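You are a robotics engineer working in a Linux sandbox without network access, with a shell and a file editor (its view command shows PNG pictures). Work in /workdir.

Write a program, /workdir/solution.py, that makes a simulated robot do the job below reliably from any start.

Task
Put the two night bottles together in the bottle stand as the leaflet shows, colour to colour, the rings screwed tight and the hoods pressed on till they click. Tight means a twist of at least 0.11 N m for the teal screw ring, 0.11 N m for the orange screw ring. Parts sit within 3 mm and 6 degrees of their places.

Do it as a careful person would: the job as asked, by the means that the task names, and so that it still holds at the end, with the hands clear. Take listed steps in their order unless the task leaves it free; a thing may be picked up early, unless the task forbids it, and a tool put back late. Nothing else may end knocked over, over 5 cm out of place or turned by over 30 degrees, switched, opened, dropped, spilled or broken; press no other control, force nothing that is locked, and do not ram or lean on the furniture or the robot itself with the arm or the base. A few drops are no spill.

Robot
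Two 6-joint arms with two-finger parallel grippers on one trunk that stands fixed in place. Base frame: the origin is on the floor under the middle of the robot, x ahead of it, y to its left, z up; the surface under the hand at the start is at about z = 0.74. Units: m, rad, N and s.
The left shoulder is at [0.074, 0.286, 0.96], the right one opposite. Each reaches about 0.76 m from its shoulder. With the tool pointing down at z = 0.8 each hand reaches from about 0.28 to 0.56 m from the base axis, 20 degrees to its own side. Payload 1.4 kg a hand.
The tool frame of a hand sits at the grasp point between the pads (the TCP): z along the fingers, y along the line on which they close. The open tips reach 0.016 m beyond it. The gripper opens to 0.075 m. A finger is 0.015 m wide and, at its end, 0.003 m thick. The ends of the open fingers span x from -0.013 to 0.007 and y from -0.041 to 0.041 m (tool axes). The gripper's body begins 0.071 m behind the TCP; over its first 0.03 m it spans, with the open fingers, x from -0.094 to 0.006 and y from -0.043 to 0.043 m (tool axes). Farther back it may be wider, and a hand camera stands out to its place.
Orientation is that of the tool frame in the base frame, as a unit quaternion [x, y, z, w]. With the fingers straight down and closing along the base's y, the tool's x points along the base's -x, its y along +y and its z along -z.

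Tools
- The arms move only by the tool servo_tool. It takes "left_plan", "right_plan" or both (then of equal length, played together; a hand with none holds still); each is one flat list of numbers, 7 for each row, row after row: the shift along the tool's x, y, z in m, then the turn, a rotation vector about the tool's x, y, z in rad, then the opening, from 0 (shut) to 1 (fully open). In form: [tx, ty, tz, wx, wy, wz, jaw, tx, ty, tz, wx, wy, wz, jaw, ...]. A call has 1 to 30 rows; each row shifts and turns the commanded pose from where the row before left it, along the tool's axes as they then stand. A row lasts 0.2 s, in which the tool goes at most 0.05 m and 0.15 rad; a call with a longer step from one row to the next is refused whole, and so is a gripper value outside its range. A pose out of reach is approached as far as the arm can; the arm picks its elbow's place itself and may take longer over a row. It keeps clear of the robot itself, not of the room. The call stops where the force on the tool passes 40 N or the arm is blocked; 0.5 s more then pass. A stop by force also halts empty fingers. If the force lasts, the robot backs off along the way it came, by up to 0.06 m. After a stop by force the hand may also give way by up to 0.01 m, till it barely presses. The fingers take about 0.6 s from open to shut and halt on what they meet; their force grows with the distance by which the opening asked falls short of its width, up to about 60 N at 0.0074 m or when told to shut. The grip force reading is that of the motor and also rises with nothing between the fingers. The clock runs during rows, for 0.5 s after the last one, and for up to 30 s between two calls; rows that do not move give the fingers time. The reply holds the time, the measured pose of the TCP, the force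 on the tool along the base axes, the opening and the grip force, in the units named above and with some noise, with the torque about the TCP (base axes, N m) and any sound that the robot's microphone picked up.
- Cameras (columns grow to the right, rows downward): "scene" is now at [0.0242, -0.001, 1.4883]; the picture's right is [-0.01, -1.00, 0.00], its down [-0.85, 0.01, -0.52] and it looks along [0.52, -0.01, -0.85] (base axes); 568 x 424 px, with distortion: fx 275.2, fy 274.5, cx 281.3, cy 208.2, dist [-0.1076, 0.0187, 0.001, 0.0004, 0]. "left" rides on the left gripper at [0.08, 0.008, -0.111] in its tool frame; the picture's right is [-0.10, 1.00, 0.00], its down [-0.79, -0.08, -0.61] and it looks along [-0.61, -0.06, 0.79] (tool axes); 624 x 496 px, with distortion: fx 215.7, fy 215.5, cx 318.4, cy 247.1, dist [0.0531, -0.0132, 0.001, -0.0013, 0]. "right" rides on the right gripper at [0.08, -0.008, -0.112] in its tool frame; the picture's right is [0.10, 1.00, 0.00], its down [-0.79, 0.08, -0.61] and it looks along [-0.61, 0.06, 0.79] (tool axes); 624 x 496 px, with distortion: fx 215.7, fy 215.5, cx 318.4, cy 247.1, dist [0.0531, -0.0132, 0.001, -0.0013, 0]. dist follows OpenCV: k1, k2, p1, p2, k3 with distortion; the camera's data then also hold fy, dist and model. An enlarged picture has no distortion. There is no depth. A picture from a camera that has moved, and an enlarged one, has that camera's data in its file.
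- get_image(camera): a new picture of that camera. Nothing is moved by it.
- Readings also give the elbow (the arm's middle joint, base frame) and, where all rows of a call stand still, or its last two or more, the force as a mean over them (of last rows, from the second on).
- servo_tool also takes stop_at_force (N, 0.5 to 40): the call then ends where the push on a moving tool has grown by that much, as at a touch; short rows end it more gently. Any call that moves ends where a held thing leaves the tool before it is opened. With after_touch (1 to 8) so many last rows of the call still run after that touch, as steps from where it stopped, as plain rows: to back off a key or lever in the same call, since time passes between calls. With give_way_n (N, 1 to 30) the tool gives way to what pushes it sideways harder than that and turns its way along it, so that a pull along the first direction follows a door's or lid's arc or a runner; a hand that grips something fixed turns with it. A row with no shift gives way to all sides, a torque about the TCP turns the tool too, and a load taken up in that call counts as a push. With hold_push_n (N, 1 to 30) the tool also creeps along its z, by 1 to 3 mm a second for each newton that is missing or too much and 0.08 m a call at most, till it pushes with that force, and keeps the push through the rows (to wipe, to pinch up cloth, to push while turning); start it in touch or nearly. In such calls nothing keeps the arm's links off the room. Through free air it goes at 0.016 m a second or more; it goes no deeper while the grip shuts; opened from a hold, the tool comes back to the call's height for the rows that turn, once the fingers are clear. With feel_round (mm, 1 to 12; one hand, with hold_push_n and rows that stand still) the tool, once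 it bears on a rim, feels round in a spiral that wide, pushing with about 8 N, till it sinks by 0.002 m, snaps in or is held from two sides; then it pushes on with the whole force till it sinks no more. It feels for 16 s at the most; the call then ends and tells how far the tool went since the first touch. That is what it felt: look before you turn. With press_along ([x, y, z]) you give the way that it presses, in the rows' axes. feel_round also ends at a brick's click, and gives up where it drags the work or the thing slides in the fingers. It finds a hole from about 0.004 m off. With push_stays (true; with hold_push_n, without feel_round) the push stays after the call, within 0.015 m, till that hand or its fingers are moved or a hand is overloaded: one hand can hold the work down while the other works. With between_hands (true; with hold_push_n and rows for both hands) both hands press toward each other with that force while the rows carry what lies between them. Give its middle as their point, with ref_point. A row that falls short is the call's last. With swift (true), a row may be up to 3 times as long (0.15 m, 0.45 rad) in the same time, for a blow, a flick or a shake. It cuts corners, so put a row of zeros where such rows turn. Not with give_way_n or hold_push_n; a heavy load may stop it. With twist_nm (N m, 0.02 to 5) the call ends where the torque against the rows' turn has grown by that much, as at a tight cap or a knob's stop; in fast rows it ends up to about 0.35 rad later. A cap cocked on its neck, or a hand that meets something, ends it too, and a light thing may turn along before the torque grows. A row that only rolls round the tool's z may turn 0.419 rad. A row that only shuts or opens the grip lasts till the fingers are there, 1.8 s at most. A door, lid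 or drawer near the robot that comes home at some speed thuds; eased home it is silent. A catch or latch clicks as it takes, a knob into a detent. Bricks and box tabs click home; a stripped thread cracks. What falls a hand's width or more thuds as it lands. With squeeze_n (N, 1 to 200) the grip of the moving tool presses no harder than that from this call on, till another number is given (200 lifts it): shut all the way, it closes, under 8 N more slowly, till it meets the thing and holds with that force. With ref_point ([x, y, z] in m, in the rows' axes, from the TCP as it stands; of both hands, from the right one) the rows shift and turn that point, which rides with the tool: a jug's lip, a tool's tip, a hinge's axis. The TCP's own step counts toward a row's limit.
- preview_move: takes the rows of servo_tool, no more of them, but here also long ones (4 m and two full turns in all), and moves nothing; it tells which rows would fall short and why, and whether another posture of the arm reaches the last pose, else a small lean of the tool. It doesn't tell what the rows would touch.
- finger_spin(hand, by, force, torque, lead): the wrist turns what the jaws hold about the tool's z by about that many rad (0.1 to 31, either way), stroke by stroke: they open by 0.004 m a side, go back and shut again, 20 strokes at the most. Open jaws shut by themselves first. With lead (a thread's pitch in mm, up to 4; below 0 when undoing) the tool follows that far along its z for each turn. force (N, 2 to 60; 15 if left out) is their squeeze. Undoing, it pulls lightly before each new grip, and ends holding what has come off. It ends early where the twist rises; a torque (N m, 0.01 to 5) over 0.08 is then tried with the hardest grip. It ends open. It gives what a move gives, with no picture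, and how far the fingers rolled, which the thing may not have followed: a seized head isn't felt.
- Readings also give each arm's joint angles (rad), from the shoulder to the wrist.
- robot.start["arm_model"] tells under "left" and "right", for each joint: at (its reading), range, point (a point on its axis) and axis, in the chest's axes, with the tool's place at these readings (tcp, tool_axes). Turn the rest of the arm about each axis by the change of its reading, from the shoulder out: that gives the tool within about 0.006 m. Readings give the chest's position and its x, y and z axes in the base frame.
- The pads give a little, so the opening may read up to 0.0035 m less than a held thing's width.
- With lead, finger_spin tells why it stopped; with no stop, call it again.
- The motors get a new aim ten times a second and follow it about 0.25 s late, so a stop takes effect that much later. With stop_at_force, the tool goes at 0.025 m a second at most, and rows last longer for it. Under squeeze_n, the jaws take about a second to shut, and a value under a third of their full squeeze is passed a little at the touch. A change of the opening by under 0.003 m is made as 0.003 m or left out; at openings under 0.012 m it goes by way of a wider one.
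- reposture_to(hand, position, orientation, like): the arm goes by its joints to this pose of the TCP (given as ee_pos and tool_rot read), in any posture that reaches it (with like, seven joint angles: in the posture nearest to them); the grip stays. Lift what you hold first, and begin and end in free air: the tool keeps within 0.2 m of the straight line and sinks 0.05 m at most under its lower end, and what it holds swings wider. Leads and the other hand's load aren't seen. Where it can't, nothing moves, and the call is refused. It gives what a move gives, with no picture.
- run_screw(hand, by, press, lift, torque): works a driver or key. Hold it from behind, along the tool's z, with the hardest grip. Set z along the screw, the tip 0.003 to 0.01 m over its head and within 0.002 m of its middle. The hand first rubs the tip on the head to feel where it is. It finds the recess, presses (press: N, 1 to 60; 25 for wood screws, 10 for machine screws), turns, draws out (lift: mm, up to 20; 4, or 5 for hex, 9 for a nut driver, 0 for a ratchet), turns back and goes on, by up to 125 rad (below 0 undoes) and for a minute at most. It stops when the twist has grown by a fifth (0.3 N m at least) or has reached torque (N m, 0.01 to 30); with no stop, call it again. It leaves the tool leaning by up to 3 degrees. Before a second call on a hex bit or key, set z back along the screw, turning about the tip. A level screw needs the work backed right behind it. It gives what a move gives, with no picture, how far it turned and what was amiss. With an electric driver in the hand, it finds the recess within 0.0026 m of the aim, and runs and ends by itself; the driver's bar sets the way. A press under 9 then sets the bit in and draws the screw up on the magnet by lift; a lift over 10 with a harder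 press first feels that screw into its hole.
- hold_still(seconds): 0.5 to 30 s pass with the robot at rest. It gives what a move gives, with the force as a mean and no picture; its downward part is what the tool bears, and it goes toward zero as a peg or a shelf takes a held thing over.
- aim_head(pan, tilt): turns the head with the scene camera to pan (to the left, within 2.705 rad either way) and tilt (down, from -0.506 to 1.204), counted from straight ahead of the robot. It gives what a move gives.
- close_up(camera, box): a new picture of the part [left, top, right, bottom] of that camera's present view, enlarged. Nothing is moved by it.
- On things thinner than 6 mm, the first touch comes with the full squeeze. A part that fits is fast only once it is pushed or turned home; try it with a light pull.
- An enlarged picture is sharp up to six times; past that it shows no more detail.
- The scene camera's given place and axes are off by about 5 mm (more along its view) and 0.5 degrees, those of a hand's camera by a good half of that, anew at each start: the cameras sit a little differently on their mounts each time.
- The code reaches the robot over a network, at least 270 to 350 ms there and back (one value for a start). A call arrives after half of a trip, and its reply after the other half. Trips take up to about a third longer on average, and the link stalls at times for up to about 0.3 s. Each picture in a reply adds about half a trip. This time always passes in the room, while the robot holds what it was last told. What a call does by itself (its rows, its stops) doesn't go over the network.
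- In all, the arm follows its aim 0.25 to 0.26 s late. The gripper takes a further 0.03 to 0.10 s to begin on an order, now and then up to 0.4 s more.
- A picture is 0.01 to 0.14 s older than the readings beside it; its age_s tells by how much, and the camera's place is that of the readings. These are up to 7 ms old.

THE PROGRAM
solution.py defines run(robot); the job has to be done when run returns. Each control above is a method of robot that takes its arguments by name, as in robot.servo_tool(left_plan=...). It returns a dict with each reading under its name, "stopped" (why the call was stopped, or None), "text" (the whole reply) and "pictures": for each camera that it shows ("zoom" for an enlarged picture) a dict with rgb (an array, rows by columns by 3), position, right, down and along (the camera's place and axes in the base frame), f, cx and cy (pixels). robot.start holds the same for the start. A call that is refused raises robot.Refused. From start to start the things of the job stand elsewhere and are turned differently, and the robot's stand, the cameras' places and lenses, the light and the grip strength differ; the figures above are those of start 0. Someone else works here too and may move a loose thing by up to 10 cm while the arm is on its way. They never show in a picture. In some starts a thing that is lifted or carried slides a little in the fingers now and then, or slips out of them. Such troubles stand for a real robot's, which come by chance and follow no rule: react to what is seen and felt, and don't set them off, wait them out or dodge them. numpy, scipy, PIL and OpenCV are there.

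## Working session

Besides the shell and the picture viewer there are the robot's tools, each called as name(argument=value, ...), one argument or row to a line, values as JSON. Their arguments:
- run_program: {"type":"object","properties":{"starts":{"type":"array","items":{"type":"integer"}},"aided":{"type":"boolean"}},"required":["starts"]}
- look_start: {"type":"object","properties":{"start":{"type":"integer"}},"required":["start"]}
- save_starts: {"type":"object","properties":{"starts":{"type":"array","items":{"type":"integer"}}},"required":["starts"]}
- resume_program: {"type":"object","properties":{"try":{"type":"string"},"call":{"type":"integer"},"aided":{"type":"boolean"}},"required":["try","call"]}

Start 0 reads:
time_s: 0.0
left_ee_pos: [0.2714, 0.0405, 0.9596]
left_tool_rot: [0.005, 1.0, -0.002, 0.003]
left_ft_force: [-0.2, -0.2, -0.2]
left_ft_torque: [0.04, 0.0, -0.01]
left_opening: 0.075
left_gripper_force: 0.0
left_joint angles: [0.796, 0.349, 0.0, 1.494, 1.292, 1.574, 0.785]
left_elbow: [0.1371, 0.221, 1.2079]
right_ee_pos: [0.3122, -0.2422, 1.0054]
right_tool_rot: [-0.005, 1.0, 0.004, 0.002]
right_ft_force: [0.4, -0.4, 0.0]
right_ft_torque: [0.03, 0.0, 0.04]
right_opening: 0.075
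right_gripper_force: 0.1
right_joint angles: [0.19, 0.112, 0.0, 1.606, 1.419, 1.564, 0.182]
right_elbow: [0.1091, -0.2909, 1.2221]
chest position: [0.0, 0.0, 0.9599]
chest axes: [[1.0, -0.0002, 0.0], [0.0002, 1.0, 0.0], [0.0, 0.0, 1.0]]
head pan, tilt: [-0.012, 1.021]
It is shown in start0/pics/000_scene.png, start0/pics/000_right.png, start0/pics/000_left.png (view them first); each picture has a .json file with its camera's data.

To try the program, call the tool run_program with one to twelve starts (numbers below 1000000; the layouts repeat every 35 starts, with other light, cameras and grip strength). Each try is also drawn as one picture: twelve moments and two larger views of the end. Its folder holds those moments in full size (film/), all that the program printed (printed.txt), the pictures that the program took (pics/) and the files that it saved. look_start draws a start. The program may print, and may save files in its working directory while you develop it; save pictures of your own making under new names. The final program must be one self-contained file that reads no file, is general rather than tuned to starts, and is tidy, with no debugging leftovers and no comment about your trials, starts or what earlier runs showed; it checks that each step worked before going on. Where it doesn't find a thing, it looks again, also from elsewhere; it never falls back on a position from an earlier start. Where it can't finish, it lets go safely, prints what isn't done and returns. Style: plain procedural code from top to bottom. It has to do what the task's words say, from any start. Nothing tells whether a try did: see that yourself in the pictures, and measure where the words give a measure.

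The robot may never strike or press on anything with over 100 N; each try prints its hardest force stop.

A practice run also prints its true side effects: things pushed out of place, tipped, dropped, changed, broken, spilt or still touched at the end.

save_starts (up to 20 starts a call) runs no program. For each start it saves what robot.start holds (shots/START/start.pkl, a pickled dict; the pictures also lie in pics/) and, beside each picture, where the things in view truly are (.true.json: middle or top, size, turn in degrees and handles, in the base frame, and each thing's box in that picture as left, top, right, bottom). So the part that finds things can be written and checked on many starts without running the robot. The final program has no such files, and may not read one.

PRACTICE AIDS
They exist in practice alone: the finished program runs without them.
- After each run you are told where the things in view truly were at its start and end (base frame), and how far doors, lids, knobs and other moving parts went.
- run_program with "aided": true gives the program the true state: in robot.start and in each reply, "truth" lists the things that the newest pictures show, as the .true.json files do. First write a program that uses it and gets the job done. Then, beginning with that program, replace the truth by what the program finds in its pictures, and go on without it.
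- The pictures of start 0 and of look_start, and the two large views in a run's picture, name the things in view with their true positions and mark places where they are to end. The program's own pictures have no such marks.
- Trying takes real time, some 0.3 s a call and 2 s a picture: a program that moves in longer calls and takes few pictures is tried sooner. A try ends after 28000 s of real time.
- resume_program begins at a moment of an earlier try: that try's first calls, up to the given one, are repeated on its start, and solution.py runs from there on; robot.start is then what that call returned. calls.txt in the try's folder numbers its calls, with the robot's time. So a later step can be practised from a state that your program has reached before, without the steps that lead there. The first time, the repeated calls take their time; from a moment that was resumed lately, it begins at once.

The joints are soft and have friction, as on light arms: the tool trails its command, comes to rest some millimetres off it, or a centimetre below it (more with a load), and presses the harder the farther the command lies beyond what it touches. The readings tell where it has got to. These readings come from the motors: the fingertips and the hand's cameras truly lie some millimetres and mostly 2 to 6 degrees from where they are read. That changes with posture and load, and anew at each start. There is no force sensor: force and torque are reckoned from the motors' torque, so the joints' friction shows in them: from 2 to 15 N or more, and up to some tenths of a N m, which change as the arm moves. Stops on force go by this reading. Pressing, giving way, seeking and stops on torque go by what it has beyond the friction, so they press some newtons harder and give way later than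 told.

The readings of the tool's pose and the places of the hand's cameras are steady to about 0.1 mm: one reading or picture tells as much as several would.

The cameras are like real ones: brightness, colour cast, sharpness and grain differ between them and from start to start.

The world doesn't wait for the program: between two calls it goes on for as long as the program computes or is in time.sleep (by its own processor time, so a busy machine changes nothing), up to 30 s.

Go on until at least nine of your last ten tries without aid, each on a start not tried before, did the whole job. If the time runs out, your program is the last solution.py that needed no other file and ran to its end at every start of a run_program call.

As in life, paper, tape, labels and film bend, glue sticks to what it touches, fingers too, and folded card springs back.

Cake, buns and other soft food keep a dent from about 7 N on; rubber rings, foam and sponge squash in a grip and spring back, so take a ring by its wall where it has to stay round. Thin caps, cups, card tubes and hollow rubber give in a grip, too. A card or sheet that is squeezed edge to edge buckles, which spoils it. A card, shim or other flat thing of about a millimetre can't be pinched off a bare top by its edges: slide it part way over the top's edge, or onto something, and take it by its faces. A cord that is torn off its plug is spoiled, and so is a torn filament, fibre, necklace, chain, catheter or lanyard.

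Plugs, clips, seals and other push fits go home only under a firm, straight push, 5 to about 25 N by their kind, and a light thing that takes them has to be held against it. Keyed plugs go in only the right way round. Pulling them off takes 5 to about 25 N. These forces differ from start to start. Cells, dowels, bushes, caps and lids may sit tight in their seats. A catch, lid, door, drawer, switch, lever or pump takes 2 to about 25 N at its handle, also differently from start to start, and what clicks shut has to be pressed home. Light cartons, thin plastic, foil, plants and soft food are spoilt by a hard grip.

```bash
cd /workdir; ls -laR . | head -50; cat start0/pics/*.json; nproc; python3 -c "import cv2, numpy, scipy; print(cv2.__version__, numpy.__version__, scipy.__version__)"
```

```text
.:
total 16
drwxr-xr-x  4 agent agent 4096 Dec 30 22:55 .
drwxr-xr-x 22 root  root  4096 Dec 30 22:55 ..
drwxr-xr-x  2 agent agent 4096 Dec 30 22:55 pics
drwxr-xr-x  3 agent agent 4096 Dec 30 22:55 start0

./pics:
total 8
drwxr-xr-x 2 agent agent 4096 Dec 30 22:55 .
drwxr-xr-x 4 agent agent 4096 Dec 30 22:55 ..

./start0:
total 12
drwxr-xr-x 3 agent agent 4096 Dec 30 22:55 .
drwxr-xr-x 4 agent agent 4096 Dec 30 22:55 ..
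drwxr-xr-x 2 agent agent 4096 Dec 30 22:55 pics

./start0/pics:
total 1088
drwxr-xr-x 2 agent agent   4096 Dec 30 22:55 .
drwxr-xr-x 3 agent agent   4096 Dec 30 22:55 ..
-rw-r--r-- 1 agent agent    278 Jan  1  1970 000_left.json
-rw-r--r-- 1 agent agent 342166 Jan  1  1970 000_left.png
-rw-r--r-- 1 agent agent    276 Jan  1  1970 000_right.json
-rw-r--r-- 1 agent agent 433093 Jan  1  1970 000_right.png
-rw-r--r-- 1 agent agent    276 Jan  1  1970 000_scene.json
-rw-r--r-- 1 agent agent 312984 Jan  1  1970 000_scene.png
{"position": [0.1899, 0.0493, 1.0708], "right": [0.1075, 0.9942, -0.0038], "down": [0.7815, -0.0822, 0.6185], "along": [0.6146, -0.0694, -0.7858], "f": 215.7, "cx": 318.4, "cy": 247.1, "fy": 215.5, "dist": [0.0531, -0.0132, 0.001, -0.0013, 0], "model": "radial", "age_s": 0.043}{"position": [0.2313, -0.2514, 1.1162], "right": [-0.1072, 0.9942, 0.0066], "down": [0.784, 0.0805, 0.6155], "along": [0.6114, 0.0711, -0.7881], "f": 215.7, "cx": 318.4, "cy": 247.1, "fy": 215.5, "dist": [0.0531, -0.0132, 0.001, -0.0013, 0], "model": "radial", "age_s": 0.032}{"position": [0.0242, -0.001, 1.4883], "right": [-0.0132, -0.9999, 0.0], "down": [-0.8521, 0.0113, -0.5232], "along": [0.5232, -0.0069, -0.8522], "f": 275.2, "cx": 281.3, "cy": 208.2, "fy": 274.5, "dist": [-0.1076, 0.0187, 0.001, 0.0004, 0], "model": "radial", "age_s": 0.039}2
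4.12.0 2.3.5 1.16.1
```

View /workdir/start0/pics/000_scene.png

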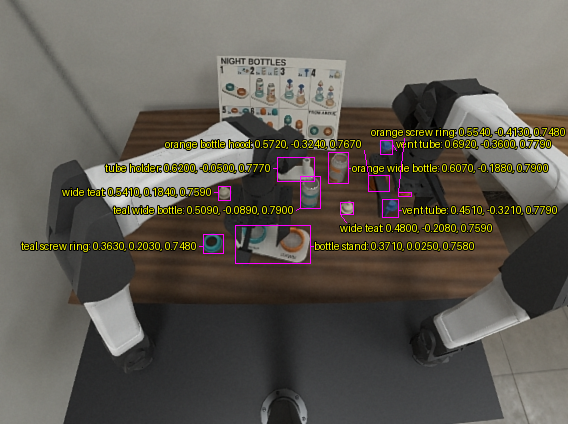

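View /workdir/start0/pics/000_right.png

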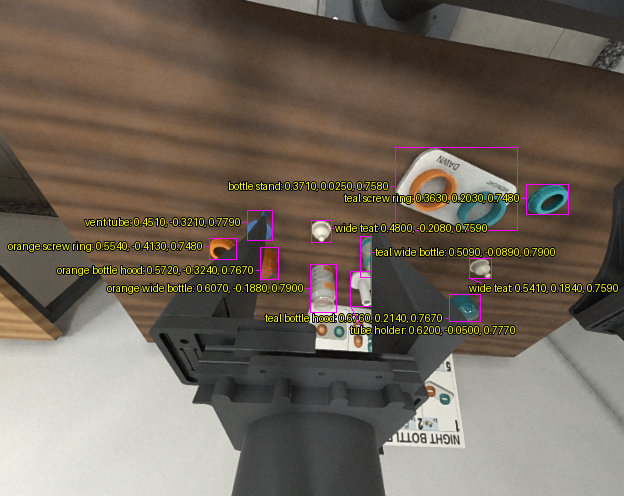

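View /workdir/start0/pics/000_left.png

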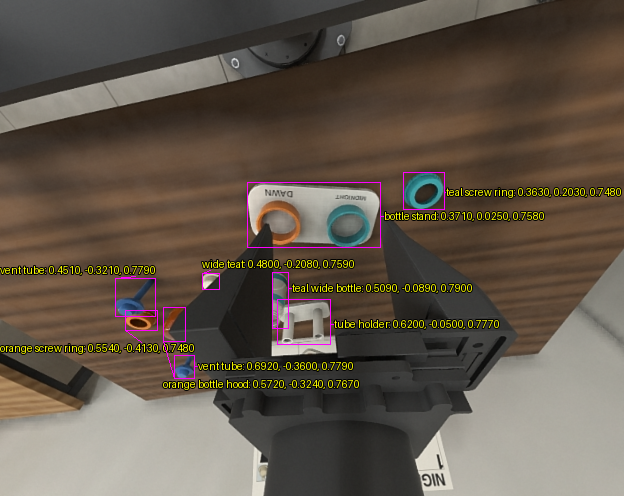

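save_starts(
  starts=[0,1,2,3,4,5,6,7,8,9,10,11,12,13,14,15,16,17,18,19],
)

```text
shots/0: start.pkl, pics/000_scene.true.json, pics/000_right.true.json, pics/000_left.true.json
shots/1: start.pkl, pics/000_scene.true.json, pics/000_right.true.json, pics/000_left.true.json
shots/2: start.pkl, pics/000_scene.true.json, pics/000_right.true.json, pics/000_left.true.json
shots/3: start.pkl, pics/000_scene.true.json, pics/000_right.true.json, pics/000_left.true.json
shots/4: start.pkl, pics/000_scene.true.json, pics/000_right.true.json, pics/000_left.true.json
shots/5: start.pkl, pics/000_scene.true.json, pics/000_right.true.json, pics/000_left.true.json
shots/6: start.pkl, pics/000_scene.true.json, pics/000_right.true.json, pics/000_left.true.json
shots/7: start.pkl, pics/000_scene.true.json, pics/000_right.true.json, pics/000_left.true.json
shots/8: start.pkl, pics/000_scene.true.json, pics/000_right.true.json, pics/000_left.true.json
shots/9: start.pkl, pics/000_scene.true.json, pics/000_right.true.json, pics/000_left.true.json
shots/10: start.pkl, pics/000_scene.true.json, pics/000_right.true.json, pics/000_left.true.json
shots/11: start.pkl, pics/000_scene.true.json, pics/000_right.true.json, pics/000_left.true.json
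shots/12: start.pkl, pics/000_scene.true.json, pics/000_right.true.json, pics/000_left.true.json
shots/13: start.pkl, pics/000_scene.true.json, pics/000_right.true.json, pics/000_left.true.json
shots/14: start.pkl, pics/000_scene.true.json, pics/000_right.true.json, pics/000_left.true.json
shots/15: start.pkl, pics/000_scene.true.json, pics/000_right.true.json, pics/000_left.true.json
shots/16: start.pkl, pics/000_scene.true.json, pics/000_right.true.json, pics/000_left.true.json
shots/17: start.pkl, pics/000_scene.true.json, pics/000_right.true.json, pics/000_left.true.json
shots/18: start.pkl, pics/000_scene.true.json, pics/000_right.true.json, pics/000_left.true.json
shots/19: start.pkl, pics/000_scene.true.json, pics/000_right.true.json, pics/000_left.true.json
```

look_start(
  start=1,
)

```text
time_s: 0.0
left_ee_pos: [0.2556, 0.4659, 0.9581]
left_tool_rot: [-0.004, 1.0, 0.003, -0.004]
left_ft_force: [0.3, 0.1, 0.3]
left_ft_torque: [0.05, -0.01, 0.0]
left_opening: 0.075
left_gripper_force: 0.1
left_joint angles: [-0.602, 0.082, 0.0, 1.827, 1.236, 1.58, -0.595]
left_elbow: [0.0949, 0.324, 1.2229]
right_ee_pos: [0.3, -0.1469, 0.9807]
right_tool_rot: [-0.004, 1.0, 0.004, 0.001]
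right_ft_force: [-1.0, 0.2, 0.3]
right_ft_torque: [0.04, -0.01, 0.02]
right_opening: 0.075
right_gripper_force: 0.0
right_joint angles: [0.492, 0.187, 0.0, 1.616, 1.332, 1.564, 0.482]
right_elbow: [0.121, -0.2672, 1.2192]
chest position: [-0.0001, -0.0, 0.96]
chest axes: [[1.0, -0.0002, 0.0], [0.0002, 1.0, 0.0], [0.0, 0.0, 1.0]]
head pan, tilt: [0.065, 1.042]
pictures: runs/002_start1/pics/000_scene.png, runs/002_start1/pics/000_right.png, runs/002_start1/pics/000_left.png
```

save_starts(
  starts=[20,21,22,23,24,25,26,27,28,29,30,31,32,33,34],
)

```text
shots/20: start.pkl, pics/000_scene.true.json, pics/000_right.true.json, pics/000_left.true.json
shots/21: start.pkl, pics/000_scene.true.json, pics/000_right.true.json, pics/000_left.true.json
shots/22: start.pkl, pics/000_scene.true.json, pics/000_right.true.json, pics/000_left.true.json
shots/23: start.pkl, pics/000_scene.true.json, pics/000_right.true.json, pics/000_left.true.json
shots/24: start.pkl, pics/000_scene.true.json, pics/000_right.true.json, pics/000_left.true.json
shots/25: start.pkl, pics/000_scene.true.json, pics/000_right.true.json, pics/000_left.true.json
shots/26: start.pkl, pics/000_scene.true.json, pics/000_right.true.json, pics/000_left.true.json
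shots/27: start.pkl, pics/000_scene.true.json, pics/000_right.true.json, pics/000_left.true.json
shots/28: start.pkl, pics/000_scene.true.json, pics/000_right.true.json, pics/000_left.true.json
shots/29: start.pkl, pics/000_scene.true.json, pics/000_right.true.json, pics/000_left.true.json
shots/30: start.pkl, pics/000_scene.true.json, pics/000_right.true.json, pics/000_left.true.json
shots/31: start.pkl, pics/000_scene.true.json, pics/000_right.true.json, pics/000_left.true.json
shots/32: start.pkl, pics/000_scene.true.json, pics/000_right.true.json, pics/000_left.true.json
shots/33: start.pkl, pics/000_scene.true.json, pics/000_right.true.json, pics/000_left.true.json
shots/34: start.pkl, pics/000_scene.true.json, pics/000_right.true.json, pics/000_left.true.json
```

```bash
cd /workdir; ls -R shots/0 runs | head -40; cat shots/0/pics/000_scene.true.json; python3 -c "
import pickle
d=pickle.load(open('shots/0/start.pkl','rb'))
for k,v in d.items():
    if k=='pictures':
        for c,p in v.items(): print(c,{a:(b if a!='rgb' else b.shape) for a,b in p.items()})
    else: print(k,':',v)
"
```

```text
runs:
002_start1

runs/002_start1:
pics

runs/002_start1/pics:
000_left.json
000_left.png
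000_right.json
000_right.png
000_scene.json
000_scene.png

shots/0:
pics
start.pkl

shots/0/pics:
000_left.json
000_left.png
000_left.true.json
000_right.json
000_right.png
000_right.true.json
000_scene.json
000_scene.png
000_scene.true.json
{"time_s": 0.0, "things": [{"name": "bottle stand", "centre": [0.371, 0.025, 0.758], "size": [0.21, 0.104, 0.036], "yaw": -105.0, "tilt": 0, "foot_top_z": [0.74, 0.776], "box": [235, 225, 310, 263]}, {"name": "teal wide bottle", "centre": [0.509, -0.089, 0.79], "size": [0.055, 0.055, 0.1], "yaw": 102.0, "tilt": 0, "foot_top_z": [0.74, 0.84], "box": [300, 176, 320, 208]}, {"name": "vent tube", "centre": [0.451, -0.321, 0.779], "size": [0.042, 0.042, 0.079], "yaw": 59.0, "tilt": 0, "foot_top_z": [0.74, 0.819], "box": [382, 199, 398, 217]}, {"name": "wide teat", "centre": [0.541, 0.184, 0.759], "size": [0.042, 0.042, 0.038], "yaw": -144.0, "tilt": 0, "foot_top_z": [0.74, 0.778], "box": [218, 186, 230, 200]}, {"name": "orange wide bottle", "centre": [0.607, -0.188, 0.79], "size": [0.055, 0.055, 0.1], "yaw": -50.0, "tilt": 0, "foot_top_z": [0.74, 0.84], "box": [328, 152, 348, 183]}, {"name": "vent tube", "centre": [0.692, -0.36, 0.779], "size": [0.042, 0.042, 0.079], "yaw": -168.0, "tilt": 0, "foot_top_z": [0.74, 0.819], "box": [380, 140, 392, 154]}, {"name": "wide teat", "centre": [0.48, -0.208, 0.759], "size": [0.042, 0.042, 0.038], "yaw": -129.0, "tilt": 0, "foot_top_z": [0.74, 0.778], "box": [340, 202, 353, 214]}, {"name": "teal screw ring", "centre": [0.363, 0.203, 0.748], "size": [0.057, 0.057, 0.017], "yaw": 88.0, "tilt": 0, "foot_top_z": [0.74, 0.757], "box": [203, 234, 223, 253]}, {"name": "teal bottle hood", "centre": [0.676, 0.214, 0.767], "size": [0.058, 0.058, 0.054], "yaw": 79.0, "tilt": 0, "foot_top_z": [0.74, 0.794]}, {"name":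 "orange screw ring", "centre": [0.554, -0.413, 0.748], "size": [0.057, 0.057, 0.017], "yaw": -81.0, "tilt": 0, "foot_top_z": [0.74, 0.757], "box": [398, 192, 411, 196]}, {"name": "orange bottle hood", "centre": [0.572, -0.324, 0.767], "size": [0.058, 0.058, 0.054], "yaw": 85.0, "tilt": 0, "foot_top_z": [0.74, 0.794], "box": [368, 175, 389, 191]}, {"name": "tube holder", "centre": [0.62, -0.05, 0.777], "size": [0.124, 0.06, 0.074], "yaw": -90.0, "tilt": 0, "foot_top_z": [0.74, 0.814], "box": [277, 157, 314, 181]}]}stopped : None
text : time_s: 0.0
left_ee_pos: [0.2714, 0.0405, 0.9596]
left_tool_rot: [0.005, 1.0, -0.002, 0.003]
left_ft_force: [-0.2, -0.2, -0.2]
left_ft_torque: [0.04, 0.0, -0.01]
left_opening: 0.075
left_gripper_force: 0.0
left_joint angles: [0.796, 0.349, 0.0, 1.494, 1.292, 1.574, 0.785]
left_elbow: [0.1371, 0.221, 1.2079]
right_ee_pos: [0.3122, -0.2422, 1.0054]
right_tool_rot: [-0.005, 1.0, 0.004, 0.002]
right_ft_force: [0.4, -0.4, 0.0]
right_ft_torque: [0.03, 0.0, 0.04]
right_opening: 0.075
right_gripper_force: 0.1
right_joint angles: [0.19, 0.112, 0.0, 1.606, 1.419, 1.564, 0.182]
right_elbow: [0.1091, -0.2909, 1.2221]
chest position: [0.0, 0.0, 0.9599]
chest axes: [[1.0, -0.0002, 0.0], [0.0002, 1.0, 0.0], [0.0, 0.0, 1.0]]
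head pan, tilt: [-0.012, 1.021]
time_s : 0.0
left_ee_pos : [0.2714, 0.0405, 0.9596]
left_tool_rot : [0.005, 1.0, -0.002, 0.003]
left_ft_force : [-0.2, -0.2, -0.2]
left_ft_torque : [0.04, 0.0, -0.01]
left_opening : 0.075
left_gripper_force : 0.0
left_joint angles : [0.796, 0.349, 0.0, 1.494, 1.292, 1.574, 0.785]
left_elbow : [0.1371, 0.221, 1.2079]
right_ee_pos : [0.3122, -0.2422, 1.0054]
right_tool_rot : [-0.005, 1.0, 0.004, 0.002]
right_ft_force : [0.4, -0.4, 0.0]
right_ft_torque : [0.03, 0.0, 0.04]
right_opening : 0.075
right_gripper_force : 0.1
right_joint angles : [0.19, 0.112, 0.0, 1.606, 1.419, 1.564, 0.182]
right_elbow : [0.1091, -0.2909, 1.2221]
chest position : [0.0, 0.0, 0.9599]
chest axes : [[1.0, -0.0002, 0.0], [0.0002, 1.0, 0.0], [0.0, 0.0, 1.0]]
head pan, tilt : [-0.012, 1.021]
scene {'position': array([ 2.4200e-02, -1.0000e-03,  1.4883e+00]), 'right': array([-0.0132, -0.9999,  0.    ]), 'down': array([-0.8521,  0.0113, -0.5232]), 'along': array([ 0.5232, -0.0069, -0.8522]), 'f': 275.2, 'cx': 281.3, 'cy': 208.2, 'fy': 274.5, 'dist': array([-0.1076,  0.0187,  0.001 ,  0.0004,  0.    ]), 'model': 'radial', 'age_s': 0.039, 'rgb': (424, 568, 3)}
right {'position': array([ 0.2313, -0.2514,  1.1162]), 'right': array([-0.1072,  0.9942,  0.0066]), 'down': array([0.784 , 0.0805, 0.6155]), 'along': array([ 0.6114,  0.0711, -0.7881]), 'f': 215.7, 'cx': 318.4, 'cy': 247.1, 'fy': 215.5, 'dist': array([ 0.0531, -0.0132,  0.001 , -0.0013,  0.    ]), 'model': 'radial', 'age_s': 0.032, 'rgb': (496, 624, 3)}
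left {'position': array([0.1899, 0.0493, 1.0708]), 'right': array([ 0.1075,  0.9942, -0.0038]), 'down': array([ 0.7815, -0.0822,  0.6185]), 'along': array([ 0.6146, -0.0694, -0.7858]), 'f': 215.7, 'cx': 318.4, 'cy': 247.1, 'fy': 215.5, 'dist': array([ 0.0531, -0.0132,  0.001 , -0.0013,  0.    ]), 'model': 'radial', 'age_s': 0.043, 'rgb': (496, 624, 3)}
arm_model : {'left': {'at': [0.79535, 0.34872, 0.0, 1.49348, 1.29137, 1.57359, 0.78505], 'range': [[-2.58309, 3.01942], [-1.53589, 2.05949], [0.0, 0.0], [0.03491, 3.05433], [-1.53589, 1.53589], [0.03491, 3.10669], [-2.05949, 2.05949]], 'point': [[0.06, 0.3, -0.0409], [0.074, 0.2857, 0.0], [0.074, 0.2857, 0.0], [0.1371, 0.2213, 0.2481], [0.3137, 0.0413, 0.2402], [0.3417, 0.0126, 0.1666], [0.3144, 0.0407, 0.1309]], 'axis': [[0.0, 0.0, -1.0], [0.714, 0.7001, 0.0], [0.0, 0.0, 0.0], [0.714, 0.7001, 0.0], [0.714, 0.7001, 0.0], [0.7001, -0.714, 0.008], [-0.0076, 0.0038, 1.0]], 'slides': [False, False, False, False, False, False, False], 'tcp': [0.2714, 0.0407, -0.0004], 'tool_axes': [[-0.9999, 0.0101, -0.0077], [0.0102, 0.9999, -0.0037], [0.0076, -0.0038, -1.0]]}, 'right': {'at': [0.19042, 0.11188, 0.0, 1.6057, 1.4193, 1.56382, 0.18099], 'range': [[-2.58309, 3.01942], [-1.53589, 2.05949], [0.0, 0.0], [0.03491, 3.05433], [-1.53589, 1.53589], [0.03491, 3.10669], [-2.05949, 2.05949]], 'point': [[0.06, -0.3, -0.0409], [0.0796, -0.2962, 0.0], [0.0796, -0.2962, 0.0], [0.1086, -0.2906, 0.2623], [0.3552, -0.2431, 0.2859], [0.3943, -0.2356, 0.2121], [0.3557, -0.2428, 0.1766]], 'axis': [[0.0, 0.0, 1.0], [-0.1893, 0.9819, 0.0], [0.0, 0.0, 0.0], [-0.1893, 0.9819, 0.0], [-0.1893, 0.9819, 0.0], [-0.9819, -0.1893, -0.0047], [0.0034, 0.0077, -1.0]], 'slides': [False, False, False, False, False, False, False], 'tcp': [0.3121, -0.2422, 0.0454], 'tool_axes':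 [[-1.0, -0.0094, -0.0034], [-0.0094, 0.9999, 0.0076], [0.0034, 0.0077, -1.0]]}}
```

View /workdir/runs/002_start1/pics/000_scene.png

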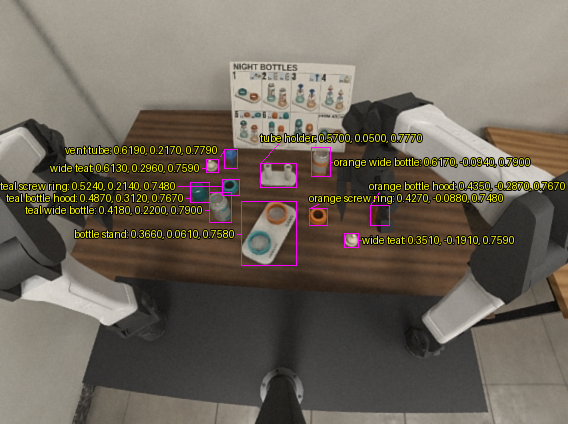

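```bash
cd /workdir; mkdir -p dev; cat > dev/truth.py <<'EOF'
import json,pickle,numpy as np
def things(s):
    out={}
    for c in ('scene','left','right'):
        for t in json.load(open(f'/workdir/shots/{s}/pics/000_{c}.true.json'))['things']:
            out[(t['name'],tuple(t['centre']))]=t
    return list(out.values())
if __name__=='__main__':
  for s in range(35):
    T=things(s)
    d=pickle.load(open(f'/workdir/shots/{s}/start.pkl','rb'))
    print(s,len(T),d['left_ee_pos'],d['right_ee_pos'],d['head pan, tilt'],d['chest position'])
    for t in sorted(T,key=lambda t:t['name']): print('    ',t['name'],t['centre'],t['size'],t['yaw'],t['tilt'],t['foot_top_z'],[k for k in t if k not in('name','centre','size','yaw','tilt','foot_top_z','box')])
EOF
python3 dev/truth.py | head -150
```

```text
0 12 [0.2714, 0.0405, 0.9596] [0.3122, -0.2422, 1.0054] [-0.012, 1.021] [0.0, 0.0, 0.9599]
     bottle stand [0.371, 0.025, 0.758] [0.21, 0.104, 0.036] -105.0 0 [0.74, 0.776] []
     orange bottle hood [0.572, -0.324, 0.767] [0.058, 0.058, 0.054] 85.0 0 [0.74, 0.794] []
     orange screw ring [0.554, -0.413, 0.748] [0.057, 0.057, 0.017] -81.0 0 [0.74, 0.757] []
     orange wide bottle [0.607, -0.188, 0.79] [0.055, 0.055, 0.1] -50.0 0 [0.74, 0.84] []
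     teal bottle hood [0.676, 0.214, 0.767] [0.058, 0.058, 0.054] 79.0 0 [0.74, 0.794] []
     teal screw ring [0.363, 0.203, 0.748] [0.057, 0.057, 0.017] 88.0 0 [0.74, 0.757] []
     teal wide bottle [0.509, -0.089, 0.79] [0.055, 0.055, 0.1] 102.0 0 [0.74, 0.84] []
     tube holder [0.62, -0.05, 0.777] [0.124, 0.06, 0.074] -90.0 0 [0.74, 0.814] []
     vent tube [0.451, -0.321, 0.779] [0.042, 0.042, 0.079] 59.0 0 [0.74, 0.819] []
     vent tube [0.692, -0.36, 0.779] [0.042, 0.042, 0.079] -168.0 0 [0.74, 0.819] []
     wide teat [0.541, 0.184, 0.759] [0.042, 0.042, 0.038] -144.0 0 [0.74, 0.778] []
     wide teat [0.48, -0.208, 0.759] [0.042, 0.042, 0.038] -129.0 0 [0.74, 0.778] []
1 12 [0.2556, 0.4659, 0.9581] [0.3, -0.1469, 0.9807] [0.065, 1.042] [-0.0001, -0.0, 0.96]
     bottle stand [0.366, 0.061, 0.758] [0.21, 0.104, 0.036] -23.0 0 [0.74, 0.776] []
     orange bottle hood [0.435, -0.287, 0.767] [0.058, 0.058, 0.054] 18.0 0 [0.74, 0.794] []
     orange screw ring [0.427, -0.088, 0.748] [0.057, 0.057, 0.017] -176.0 0 [0.74, 0.757] []
     orange wide bottle [0.617, -0.094, 0.79] [0.055, 0.055, 0.1] 62.0 0 [0.74, 0.84] []
     teal bottle hood [0.487, 0.312, 0.767] [0.058, 0.058, 0.054] 102.0 0 [0.74, 0.794] []
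     teal screw ring [0.524, 0.214, 0.748] [0.057, 0.057, 0.017] 133.0 0 [0.74, 0.757] []
     teal wide bottle [0.418, 0.22, 0.79] [0.055, 0.055, 0.1] -102.0 0 [0.74, 0.84] []
     tube holder [0.57, 0.05, 0.777] [0.124, 0.06, 0.074] -90.0 0 [0.74, 0.814] []
     vent tube [0.619, 0.217, 0.779] [0.042, 0.042, 0.079] 24.0 0 [0.74, 0.819] []
     vent tube [0.543, -0.275, 0.779] [0.042, 0.042, 0.079] -17.0 0 [0.74, 0.819] []
     wide teat [0.613, 0.296, 0.759] [0.042, 0.042, 0.038] 34.0 0 [0.74, 0.778] []
     wide teat [0.351, -0.191, 0.759] [0.042, 0.042, 0.038] -84.0 0 [0.74, 0.778] []
2 12 [0.3581, 0.1698, 0.9592] [0.312, -0.1234, 0.989] [0.11, 1.052] [0.0001, -0.0, 0.9601]
     bottle stand [0.504, 0.1, 0.758] [0.21, 0.104, 0.036] -90.0 0 [0.74, 0.776] []
     orange bottle hood [0.489, -0.301, 0.767] [0.058, 0.058, 0.054] 178.0 0 [0.74, 0.794] []
     orange screw ring [0.314, -0.036, 0.748] [0.057, 0.057, 0.017] -103.0 0 [0.74, 0.757] []
     orange wide bottle [0.533, -0.192, 0.79] [0.055, 0.055, 0.1] -88.0 0 [0.74, 0.84] []
     teal bottle hood [0.411, 0.342, 0.767] [0.058, 0.058, 0.054] -174.0 0 [0.74, 0.794] []
     teal screw ring [0.374, 0.245, 0.748] [0.057, 0.057, 0.017] 169.0 0 [0.74, 0.757] []
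     teal wide bottle [0.359, 0.05, 0.79] [0.055, 0.055, 0.1] -119.0 0 [0.74, 0.84] []
     tube holder [0.62, 0.1, 0.777] [0.124, 0.06, 0.074] -90.0 0 [0.74, 0.814] []
     vent tube [0.553, 0.385, 0.779] [0.042, 0.042, 0.079] 108.0 0 [0.74, 0.819] []
     vent tube [0.555, 0.318, 0.779] [0.042, 0.042, 0.079] 73.0 0 [0.74, 0.819] []
     wide teat [0.538, 0.479, 0.759] [0.042, 0.042, 0.038] -91.0 0 [0.74, 0.778] []
     wide teat [0.424, -0.068, 0.759] [0.042, 0.042, 0.038] -176.0 0 [0.74, 0.778] []
3 12 [0.2718, 0.4427, 0.9812] [0.3334, -0.2123, 0.9846] [-0.038, 1.084] [0.0001, 0.0, 0.9601]
     bottle stand [0.38, -0.068, 0.758] [0.21, 0.104, 0.036] 23.0 0 [0.74, 0.776] []
     orange bottle hood [0.579, -0.183, 0.767] [0.058, 0.058, 0.054] -178.0 0 [0.74, 0.794] []
     orange screw ring [0.405, -0.205, 0.748] [0.057, 0.057, 0.017] 90.0 0 [0.74, 0.757] []
     orange wide bottle [0.631, -0.269, 0.79] [0.055, 0.055, 0.1] -49.0 0 [0.74, 0.84] []
     teal bottle hood [0.56, 0.341, 0.767] [0.058, 0.058, 0.054] 74.0 0 [0.74, 0.794] []
     teal screw ring [0.337, 0.084, 0.748] [0.057, 0.057, 0.017] 128.0 0 [0.74, 0.757] []
     teal wide bottle [0.509, 0.087, 0.79] [0.055, 0.055, 0.1] 64.0 0 [0.74, 0.84] []
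     tube holder [0.62, -0.05, 0.777] [0.124, 0.06, 0.074] -90.0 0 [0.74, 0.814] []
     vent tube [0.533, 0.225, 0.779] [0.042, 0.042, 0.079] -131.0 0 [0.74, 0.819] []
     vent tube [0.381, -0.246, 0.779] [0.042, 0.042, 0.079] -131.0 0 [0.74, 0.819] []
     wide teat [0.628, 0.099, 0.759] [0.042, 0.042, 0.038] -141.0 0 [0.74, 0.778] []
     wide teat [0.494, -0.274, 0.759] [0.042, 0.042, 0.038] -19.0 0 [0.74, 0.778] []
4 11 [0.2751, 0.5753, 0.9593] [0.2878, -0.4157, 0.9996] [0.33, 1.089] [0.0001, 0.0, 0.96]
     bottle stand [0.446, 0.119, 0.758] [0.21, 0.104, 0.036] 25.0 0 [0.74, 0.776] []
     orange bottle hood [0.49, -0.023, 0.767] [0.058, 0.058, 0.054] 81.0 0 [0.74, 0.794] []
     orange screw ring [0.609, -0.215, 0.748] [0.057, 0.057, 0.017] 30.0 0 [0.74, 0.757] []
     orange wide bottle [0.399, -0.078, 0.79] [0.055, 0.055, 0.1] 81.0 0 [0.74, 0.84] []
     teal bottle hood [0.279, 0.193, 0.767] [0.058, 0.058, 0.054] 4.0 0 [0.74, 0.794] []
     teal screw ring [0.448, 0.43, 0.748] [0.057, 0.057, 0.017] -158.0 0 [0.74, 0.757] []
     teal wide bottle [0.662, 0.336, 0.79] [0.055, 0.055, 0.1] -63.0 0 [0.74, 0.84] []
     vent tube [0.498, 0.34, 0.779] [0.042, 0.042, 0.079] 113.0 0 [0.74, 0.819] []
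     vent tube [0.494, -0.102, 0.779] [0.042, 0.042, 0.079] 78.0 0 [0.74, 0.819] []
     wide teat [0.667, 0.432, 0.759] [0.042, 0.042, 0.038] 58.0 0 [0.74, 0.778] []
     wide teat [0.652, 0.013, 0.759] [0.042, 0.042, 0.038] -14.0 0 [0.74, 0.778] []
5 11 [0.2558, 0.4616, 0.99] [0.2613, -0.4568, 0.9593] [0.145, 0.979] [-0.0001, 0.0001, 0.96]
     bottle stand [0.408, -0.045, 0.758] [0.21, 0.104, 0.036] 5.0 0 [0.74, 0.776] []
     orange bottle hood [0.529, -0.246, 0.767] [0.058, 0.058, 0.054] 78.0 0 [0.74, 0.794] []
     orange screw ring [0.626, -0.252, 0.748] [0.057, 0.057, 0.017] -66.0 0 [0.74, 0.757] []
     orange wide bottle [0.302, 0.076, 0.79] [0.055, 0.055, 0.1] 40.0 0 [0.74, 0.84] []
     teal bottle hood [0.571, 0.169, 0.767] [0.058, 0.058, 0.054] -127.0 0 [0.74, 0.794] []
     teal screw ring [0.363, 0.326, 0.748] [0.057, 0.057, 0.017] -67.0 0 [0.74, 0.757] []
     teal wide bottle [0.47, 0.174, 0.79] [0.055, 0.055, 0.1] -132.0 0 [0.74, 0.84] []
     vent tube [0.357, 0.263, 0.754] [0.042, 0.042, 0.079] 3.0 76 [0.716, 0.791] []
     vent tube [0.611, -0.122, 0.779] [0.042, 0.042, 0.079] -168.0 0 [0.74, 0.819] []
     wide teat [0.462, 0.086, 0.759] [0.042, 0.042, 0.038] 51.0 0 [0.74, 0.778] []
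     wide teat [0.535, -0.157, 0.759] [0.042, 0.042, 0.038] 153.0 0 [0.74, 0.778] []
6 11 [0.2834, 0.4218, 0.9578] [0.2849, -0.5676, 0.9611] [0.054, 1.143] [0.0, 0.0001, 0.96]
     bottle stand [0.335, -0.059, 0.758] [0.21, 0.104, 0.036] 94.0 0 [0.74, 0.776] []
     orange bottle hood [0.619, -0.248, 0.767] [0.058, 0.058, 0.054] 152.0 0 [0.74, 0.794] []
     orange screw ring [0.445, -0.286, 0.748] [0.057, 0.057, 0.017] 44.0 0 [0.74, 0.757] []
     orange wide bottle [0.468, -0.18, 0.79] [0.055, 0.055, 0.1] 3.0 0 [0.74, 0.84] []
     teal bottle hood [0.268, 0.271, 0.767] [0.058, 0.058, 0.054] -89.0 0 [0.74, 0.794] []
     teal screw ring [0.544, 0.332, 0.748] [0.057, 0.057, 0.017] 0.0 0 [0.74, 0.757] []
     teal wide bottle [0.491, 0.241, 0.79] [0.055, 0.055, 0.1] -48.0 0 [0.74, 0.84] []
     vent tube [0.478, 0.069, 0.779] [0.042, 0.042, 0.079] -115.0 0 [0.74, 0.819] []
     vent tube [0.384, -0.259, 0.779] [0.042, 0.042, 0.079] 138.0 0 [0.74, 0.819] []
     wide teat [0.407, 0.168, 0.759] [0.042, 0.042, 0.038] -179.0 0 [0.74, 0.778] []
     wide teat [0.596, -0.344, 0.759] [0.042, 0.042, 0.038] 55.0 0 [0.74, 0.778] []
7 12 [0.3156, 0.2414, 0.9859] [0.3192, -0.0987, 0.9601] [0.337, 0.894] [-0.0002, -0.0001, 0.9603]
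     bottle stand [0.415, 0.144, 0.758] [0.21, 0.104, 0.036] -104.0 0 [0.74, 0.776] []
     orange bottle hood [0.39, -0.109, 0.767] [0.058, 0.058, 0.054] -38.0 0 [0.74, 0.794] []
     orange screw ring [0.614, -0.059, 0.748] [0.057, 0.057, 0.017] 124.0 0 [0.74, 0.757] []
     orange wide bottle [0.428, -0.202, 0.79] [0.055, 0.055, 0.1] 10.0 0 [0.74, 0.84] []
     teal bottle hood [0.495, 0.478, 0.767] [0.058, 0.058, 0.054] 43.0 0 [0.74, 0.794] []
     teal screw ring [0.344, 0.364, 0.748] [0.057, 0.057, 0.017] 103.0 0 [0.74, 0.757] []
     teal wide bottle [0.476, 0.39, 0.79] [0.055, 0.055, 0.1] 1.0 0 [0.74, 0.84] []
     tube holder [0.594, 0.176, 0.777] [0.124, 0.06, 0.074] -103.0 0 [0.74, 0.814] []
     vent tube [0.636, 0.17, 0.759] [0.042, 0.042, 0.079] -87.0 67 [0.724, 0.794] []
     vent tube [0.603, 0.057, 0.779] [0.042, 0.042, 0.079] 68.0 0 [0.74, 0.819] []
     wide teat [0.589, 0.321, 0.759] [0.042, 0.042, 0.038] 22.0 0 [0.74, 0.778] []
     wide teat [0.475, -0.03, 0.759] [0.042, 0.042, 0.038] 105.0 0 [0.74, 0.778] []
8 12 [0.2806, 0.426, 0.9756] [0.3326, -0.2141, 0.9596] [0.026, 1.044] [0.0, -0.0001, 0.9601]
     bottle stand [0.386, -0.058, 0.758] [0.21, 0.104, 0.036] 68.0 0 [0.74, 0.776] []
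     orange bottle hood [0.449, -0.231, 0.767] [0.058, 0.058, 0.054] -89.0 0 [0.74, 0.794] []
     orange screw ring [0.331, -0.266, 0.748] [0.057, 0.057, 0.017] 143.0 0 [0.74, 0.757] []
     orange wide bottle [0.638, -0.264, 0.79] [0.055, 0.055, 0.1] 96.0 0 [0.74, 0.84] []
     teal bottle hood [0.546, 0.247, 0.767] [0.058, 0.058, 0.054] -144.0 0 [0.74, 0.794] []
     teal screw ring [0.352, 0.173, 0.748] [0.057, 0.057, 0.017] 26.0 0 [0.74, 0.757] []
     teal wide bottle [0.547, 0.116, 0.79] [0.055, 0.055, 0.1] 60.0 0 [0.74, 0.84] []
     tube holder [0.575, -0.006, 0.777] [0.124, 0.06, 0.074] -94.0 0 [0.74, 0.814] []
     vent tube [0.451, 0.212, 0.779] [0.042, 0.042, 0.079] -146.0 0 [0.74, 0.819] []
     vent tube [0.533, -0.042, 0.779] [0.042, 0.042, 0.079] -116.0 0 [0.74, 0.819] []
     wide teat [0.533, 0.405, 0.759] [0.042, 0.042, 0.038] 95.0 0 [0.74, 0.778] []
     wide teat [0.4, -0.374, 0.759] [0.042, 0.042, 0.038] -103.0 0 [0.74, 0.778] []
9 11 [0.2578, 0.4671, 0.9806] [0.2625, -0.456, 0.9587] [-0.031, 1.072] [0.0, -0.0001, 0.96]
     bottle stand [0.387, 0.049, 0.758] [0.21, 0.104, 0.036] 8.0 0 [0.74, 0.776] []
     orange bottle hood [0.603, -0.228, 0.767] [0.058, 0.058, 0.054] -123.0 0 [0.74, 0.794] []
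     orange screw ring [0.527, -0.075, 0.748] [0.057, 0.057, 0.017] 21.0 0 [0.74, 0.757] []
     orange wide bottle [0.619, -0.114, 0.79] [0.055, 0.055, 0.1] -83.0 0 [0.74, 0.84] []
     teal bottle hood [0.307, 0.217, 0.767] [0.058, 0.058, 0.054] -100.0 0 [0.74, 0.794] []
     teal screw ring [0.323, 0.315, 0.748] [0.057, 0.057, 0.017] 40.0 0 [0.74, 0.757] []
     teal wide bottle [0.534, 0.19, 0.79] [0.055, 0.055, 0.1] -98.0 0 [0.74, 0.84] []
     vent tube [0.259, 0.257, 0.775] [0.042, 0.042, 0.079] -53.0 136 [0.727, 0.823] []
     vent tube [0.36, -0.093, 0.779] [0.042, 0.042, 0.079] 154.0 0 [0.74, 0.819] []
     wide teat [0.569, 0.315, 0.759] [0.042, 0.042, 0.038] 0.0 0 [0.74, 0.778] []
     wide teat [0.331, -0.191, 0.759] [0.042, 0.042, 0.038] 8.0 0 [0.74, 0.778] []
10 12 [0.3153, 0.1152, 0.9596] [0.3509, -0.1822, 0.9597] [-0.138, 1.061] [0.0, 0.0001, 0.9599]
     bottle stand [0.329, 0.048, 0.758] [0.21, 0.104, 0.036] 174.0 0 [0.74, 0.776] []
     orange bottle hood [0.45, -0.304, 0.767] [0.058, 0.058, 0.054] 176.0 0 [0.74, 0.794] []
     orange screw ring [0.469, -0.205, 0.748] [0.057, 0.057, 0.017] 165.0 0 [0.74, 0.757] []
     orange wide bottle [0.569, -0.112, 0.79] [0.055, 0.055, 0.1] -149.0 0 [0.74, 0.84] []
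     teal bottle hood [0.524, 0.276, 0.767] [0.058, 0.058, 0.054] 176.0 0 [0.74, 0.794] []
     teal screw ring [0.301, 0.201, 0.748] [0.057, 0.057, 0.017] 6.0 0 [0.74, 0.757] []
     teal wide bottle [0.518, 0.193, 0.79] [0.055, 0.055, 0.1] 55.0 0 [0.74, 0.84] []
     tube holder [0.57, 0.05, 0.777] [0.124, 0.06, 0.074] -90.0 0 [0.74, 0.814] []
     vent tube [0.386, -0.124, 0.779] [0.042, 0.042, 0.079] 174.0 0 [0.74, 0.819] []
     vent tube [0.626, -0.202, 0.779] [0.042, 0.042, 0.079] 175.0 0 [0.74, 0.819] []
     wide teat [0.612, 0.348, 0.759] [0.042, 0.042, 0.038] 131.0 0 [0.74, 0.778] []
     wide teat [0.712, -0.2, 0.759] [0.042, 0.042, 0.038] -147.0 0 [0.74, 0.778] []
11 12 [0.2584, 0.4594, 1.0088] [0.2971, -0.1518, 1.0074] [0.124, 1.028] [0.0001, 0.0002, 0.9599]
     bottle stand [0.39, 0.107, 0.758] [0.21, 0.104, 0.036] 9.0 0 [0.74, 0.776] []
     orange bottle hood [0.586, -0.323, 0.767] [0.058, 0.058, 0.054] 70.0 0 [0.74, 0.794] []
     orange screw ring [0.343, -0.13, 0.748] [0.057, 0.057, 0.017] -71.0 0 [0.74, 0.757] []
     orange wide bottle [0.593, -0.118, 0.79] [0.055, 0.055, 0.1] -90.0 0 [0.74, 0.84] []
     teal bottle hood [0.518, 0.429, 0.767] [0.058, 0.058, 0.054] 111.0 0 [0.74, 0.794] []
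     teal screw ring [0.619, 0.29, 0.748] [0.057, 0.057, 0.017] 40.0 0 [0.74, 0.757] []
     teal wide bottle [0.388, 0.384, 0.79] [0.055, 0.055, 0.1] -164.0 0 [0.74, 0.84] []
     tube holder [0.577, 0.041, 0.777] [0.124, 0.06, 0.074] -94.0 0 [0.74, 0.814] []
     vent tube [0.616, 0.033, 0.759] [0.042, 0.042, 0.079] -100.0 67 [0.724, 0.794] []
     vent tube [0.628, 0.135, 0.779] [0.042, 0.042, 0.079] 180.0 0 [0.74, 0.819] []Traceback (most recent call last):
  File "/workdir/dev/truth.py", line 12, in <module>
    print(s,len(T),d['left_ee_pos'],d['right_ee_pos'],d['head pan, tilt'],d['chest position'])
    ~~~~~^^^^^^^^^^^^^^^^^^^^^^^^^^^^^^^^^^^^^^^^^^^^^^^^^^^^^^^^^^^^^^^^^^^^^^^^^^^^^^^^^^^^^
BrokenPipeError: [Errno 32] Broken pipe
```

```bash
cd /workdir; cat > solution.py <<'EOF'
import numpy as np
from scipy.spatial.transform import Rotation as Rot
def run(robot):
    s=robot.start
    print([k for k in s.get('truth',[])])
    for h,sg in (('left',1),('right',-1)):
        r=robot.reposture_to(hand=h,position=[0.25,sg*0.5,1.0],orientation=[0,1,0,0])
        print(r['text'])
    r=robot.get_image(camera='scene')
    print(r['text'])
    r=robot.close_up(camera='scene',box=[205,45,360,160])
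    print(r['text'],{k:(v if k!='rgb' else v.shape) for k,v in r['pictures']['zoom'].items()})
    r=robot.close_up(camera='scene',box=[215,50,290,110])
    r=robot.close_up(camera='scene',box=[275,50,350,110])
    r=robot.close_up(camera='scene',box=[215,100,290,160])
    r=robot.close_up(camera='scene',box=[275,100,350,160])
    r=robot.close_up(camera='scene',box=[190,130,420,280])
    r=robot.close_up(camera='scene',box=[260,140,360,215])
    r=robot.close_up(camera='scene',box=[195,210,315,280])
    r=robot.close_up(camera='scene',box=[330,140,430,220])
EOF
```

```text
(no output)
```

run_program(
  starts=[0],
  aided=true,
)

```text
start 0: the program ran to its end; ended at 8 s after 12 calls; force stops 0; side effects: none; picture: runs/004_start0/film.png
truly, at the start (base frame, m): bottle stand middle [0.371, 0.025, 0.758], turned -105.0 degrees; teal wide bottle middle [0.509, -0.089, 0.79], turned 102.0 degrees; vent tube middle [0.451, -0.321, 0.779], turned 59.0 degrees; wide teat middle [0.541, 0.184, 0.759], turned -144.0 degrees; orange wide bottle middle [0.607, -0.188, 0.79], turned -50.0 degrees; vent tube middle [0.692, -0.36, 0.779], turned -168.0 degrees; wide teat middle [0.48, -0.208, 0.759], turned -129.0 degrees; teal screw ring middle [0.363, 0.203, 0.748], turned 88.0 degrees; teal bottle hood middle [0.676, 0.214, 0.767], turned 79.0 degrees; orange screw ring middle [0.554, -0.413, 0.748], turned -81.0 degrees; orange bottle hood middle [0.572, -0.324, 0.767], turned 85.0 degrees; tube holder middle [0.62, -0.05, 0.777], turned -90.0 degrees
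truly, at the end (base frame, m): bottle stand middle [0.371, 0.025, 0.758], turned -105.0 degrees; teal wide bottle middle [0.509, -0.089, 0.79], turned 102.0 degrees; vent tube middle [0.451, -0.321, 0.779], turned 59.0 degrees; wide teat middle [0.541, 0.184, 0.759], turned -144.0 degrees; orange wide bottle middle [0.607, -0.188, 0.79], turned -50.0 degrees; vent tube middle [0.692, -0.36, 0.779], turned -168.0 degrees; wide teat middle [0.48, -0.208, 0.759], turned -129.0 degrees; teal screw ring middle [0.363, 0.203, 0.748], turned 88.0 degrees; teal bottle hood middle [0.676, 0.214, 0.767], turned 79.0 degrees; orange screw ring middle [0.554, -0.413, 0.748], turned -81.0 degrees; orange bottle hood middle [0.572, -0.324, 0.767], turned 85.0 degrees
 'size': [0.057, 0.057, 0.017], 'yaw': 88.0, 'tilt': 0, 'foot_top_z': [0.74, 0.757]}, {'name': 'teal bottle hood', 'centre': [0.676, 0.214, 0.767], 'size': [0.058, 0.058, 0.054], 'yaw': 79.0, 'tilt': 0, 'foot_top_z': [0.74, 0.794]}, {'name': 'orange screw ring', 'centre': [0.554, -0.413, 0.748], 'size': [0.057, 0.057, 0.017], 'yaw': -81.0, 'tilt': 0, 'foot_top_z': [0.74, 0.757]}, {'name': 'orange bottle hood', 'centre': [0.572, -0.324, 0.767], 'size': [0.058, 0.058, 0.054], 'yaw': 85.0, 'tilt': 0, 'foot_top_z': [0.74, 0.794]}, {'name': 'tube holder', 'centre': [0.62, -0.05, 0.777], 'size': [0.124, 0.06, 0.074], 'yaw': -90.0, 'tilt': 0, 'foot_top_z': [0.74, 0.814]}]
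time_s: 1.9
left_ee_pos: [0.2516, 0.5014, 0.9998]
left_tool_rot: [-0.013, 1.0, 0.004, -0.001]
left_ft_force: [2.8, 1.0, 0.9]
left_ft_torque: [0.03, 0.0, 0.02]
left_opening: 0.075
left_gripper_force: 0.0
left_joint angles: [-0.705, 0.145, 0.0, 1.592, 1.401, 1.58, -0.679]
left_elbow: [0.104, 0.338, 1.2208]
right_ee_pos: [0.3122, -0.242, 1.0054]
right_tool_rot: [-0.005, 1.0, 0.004, 0.002]
right_ft_force: [-0.5, -0.7, -0.3]
right_ft_torque: [0.0, 0.03, 0.01]
right_opening: 0.075
right_gripper_force: 0.0
right_joint angles: [0.19, 0.112, 0.0, 1.606, 1.419, 1.564, 0.182]
right_elbow: [0.1091, -0.2909, 1.2221]
chest position: [0.0, 0.0, 0.9599]
chest axes: [[1.0, 0.0001, 0.0], [-0.0001, 1.0, 0.0], [0.0, 0.0, 1.0]]
head pan, tilt: [-0.012, 1.021]
time_s: 3.5
left_ee_pos: [0.2505, 0.5009, 0.9993]
left_tool_rot: [-0.002, 1.0, 0.001, -0.001]
left_ft_force: [3.0, 2.4, 1.4]
left_ft_torque: [0.03, 0.03, 0.04]
left_opening: 0.075
left_gripper_force: 0.2
left_joint angles: [-0.709, 0.141, 0.0, 1.597, 1.401, 1.573, -0.703]
left_elbow: [0.1041, 0.3369, 1.221]
right_ee_pos: [0.25, -0.4983, 1.0003]
right_tool_rot: [0.017, 1.0, -0.003, 0.001]
right_ft_force: [-2.0, 1.4, -0.5]
right_ft_torque: [0.02, -0.01, -0.02]
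right_opening: 0.075
right_gripper_force: 0.0
right_joint angles: [-0.705, 0.133, 0.0, 1.604, 1.4, 1.573, -0.672]
right_elbow: [0.1021, -0.3359, 1.2219]
chest position: [0.0, 0.0, 0.9599]
chest axes: [[1.0, -0.0001, 0.0], [0.0001, 1.0, 0.0], [0.0, 0.0, 1.0]]
head pan, tilt: [-0.012, 1.021]
taken
3.41 times; it has an f, cx and cy of its own {'position': array([ 2.4200e-02, -1.0000e-03,  1.4883e+00]), 'right': array([-0.013 , -0.9999,  0.    ]), 'down': array([-0.8521,  0.0111, -0.5232]), 'along': array([ 0.5232, -0.0068, -0.8522]), 'f': 938.1, 'cx': 279.8, 'cy': 586.6, 'age_s': 0.046, 'rgb': (421, 568, 3)}
```

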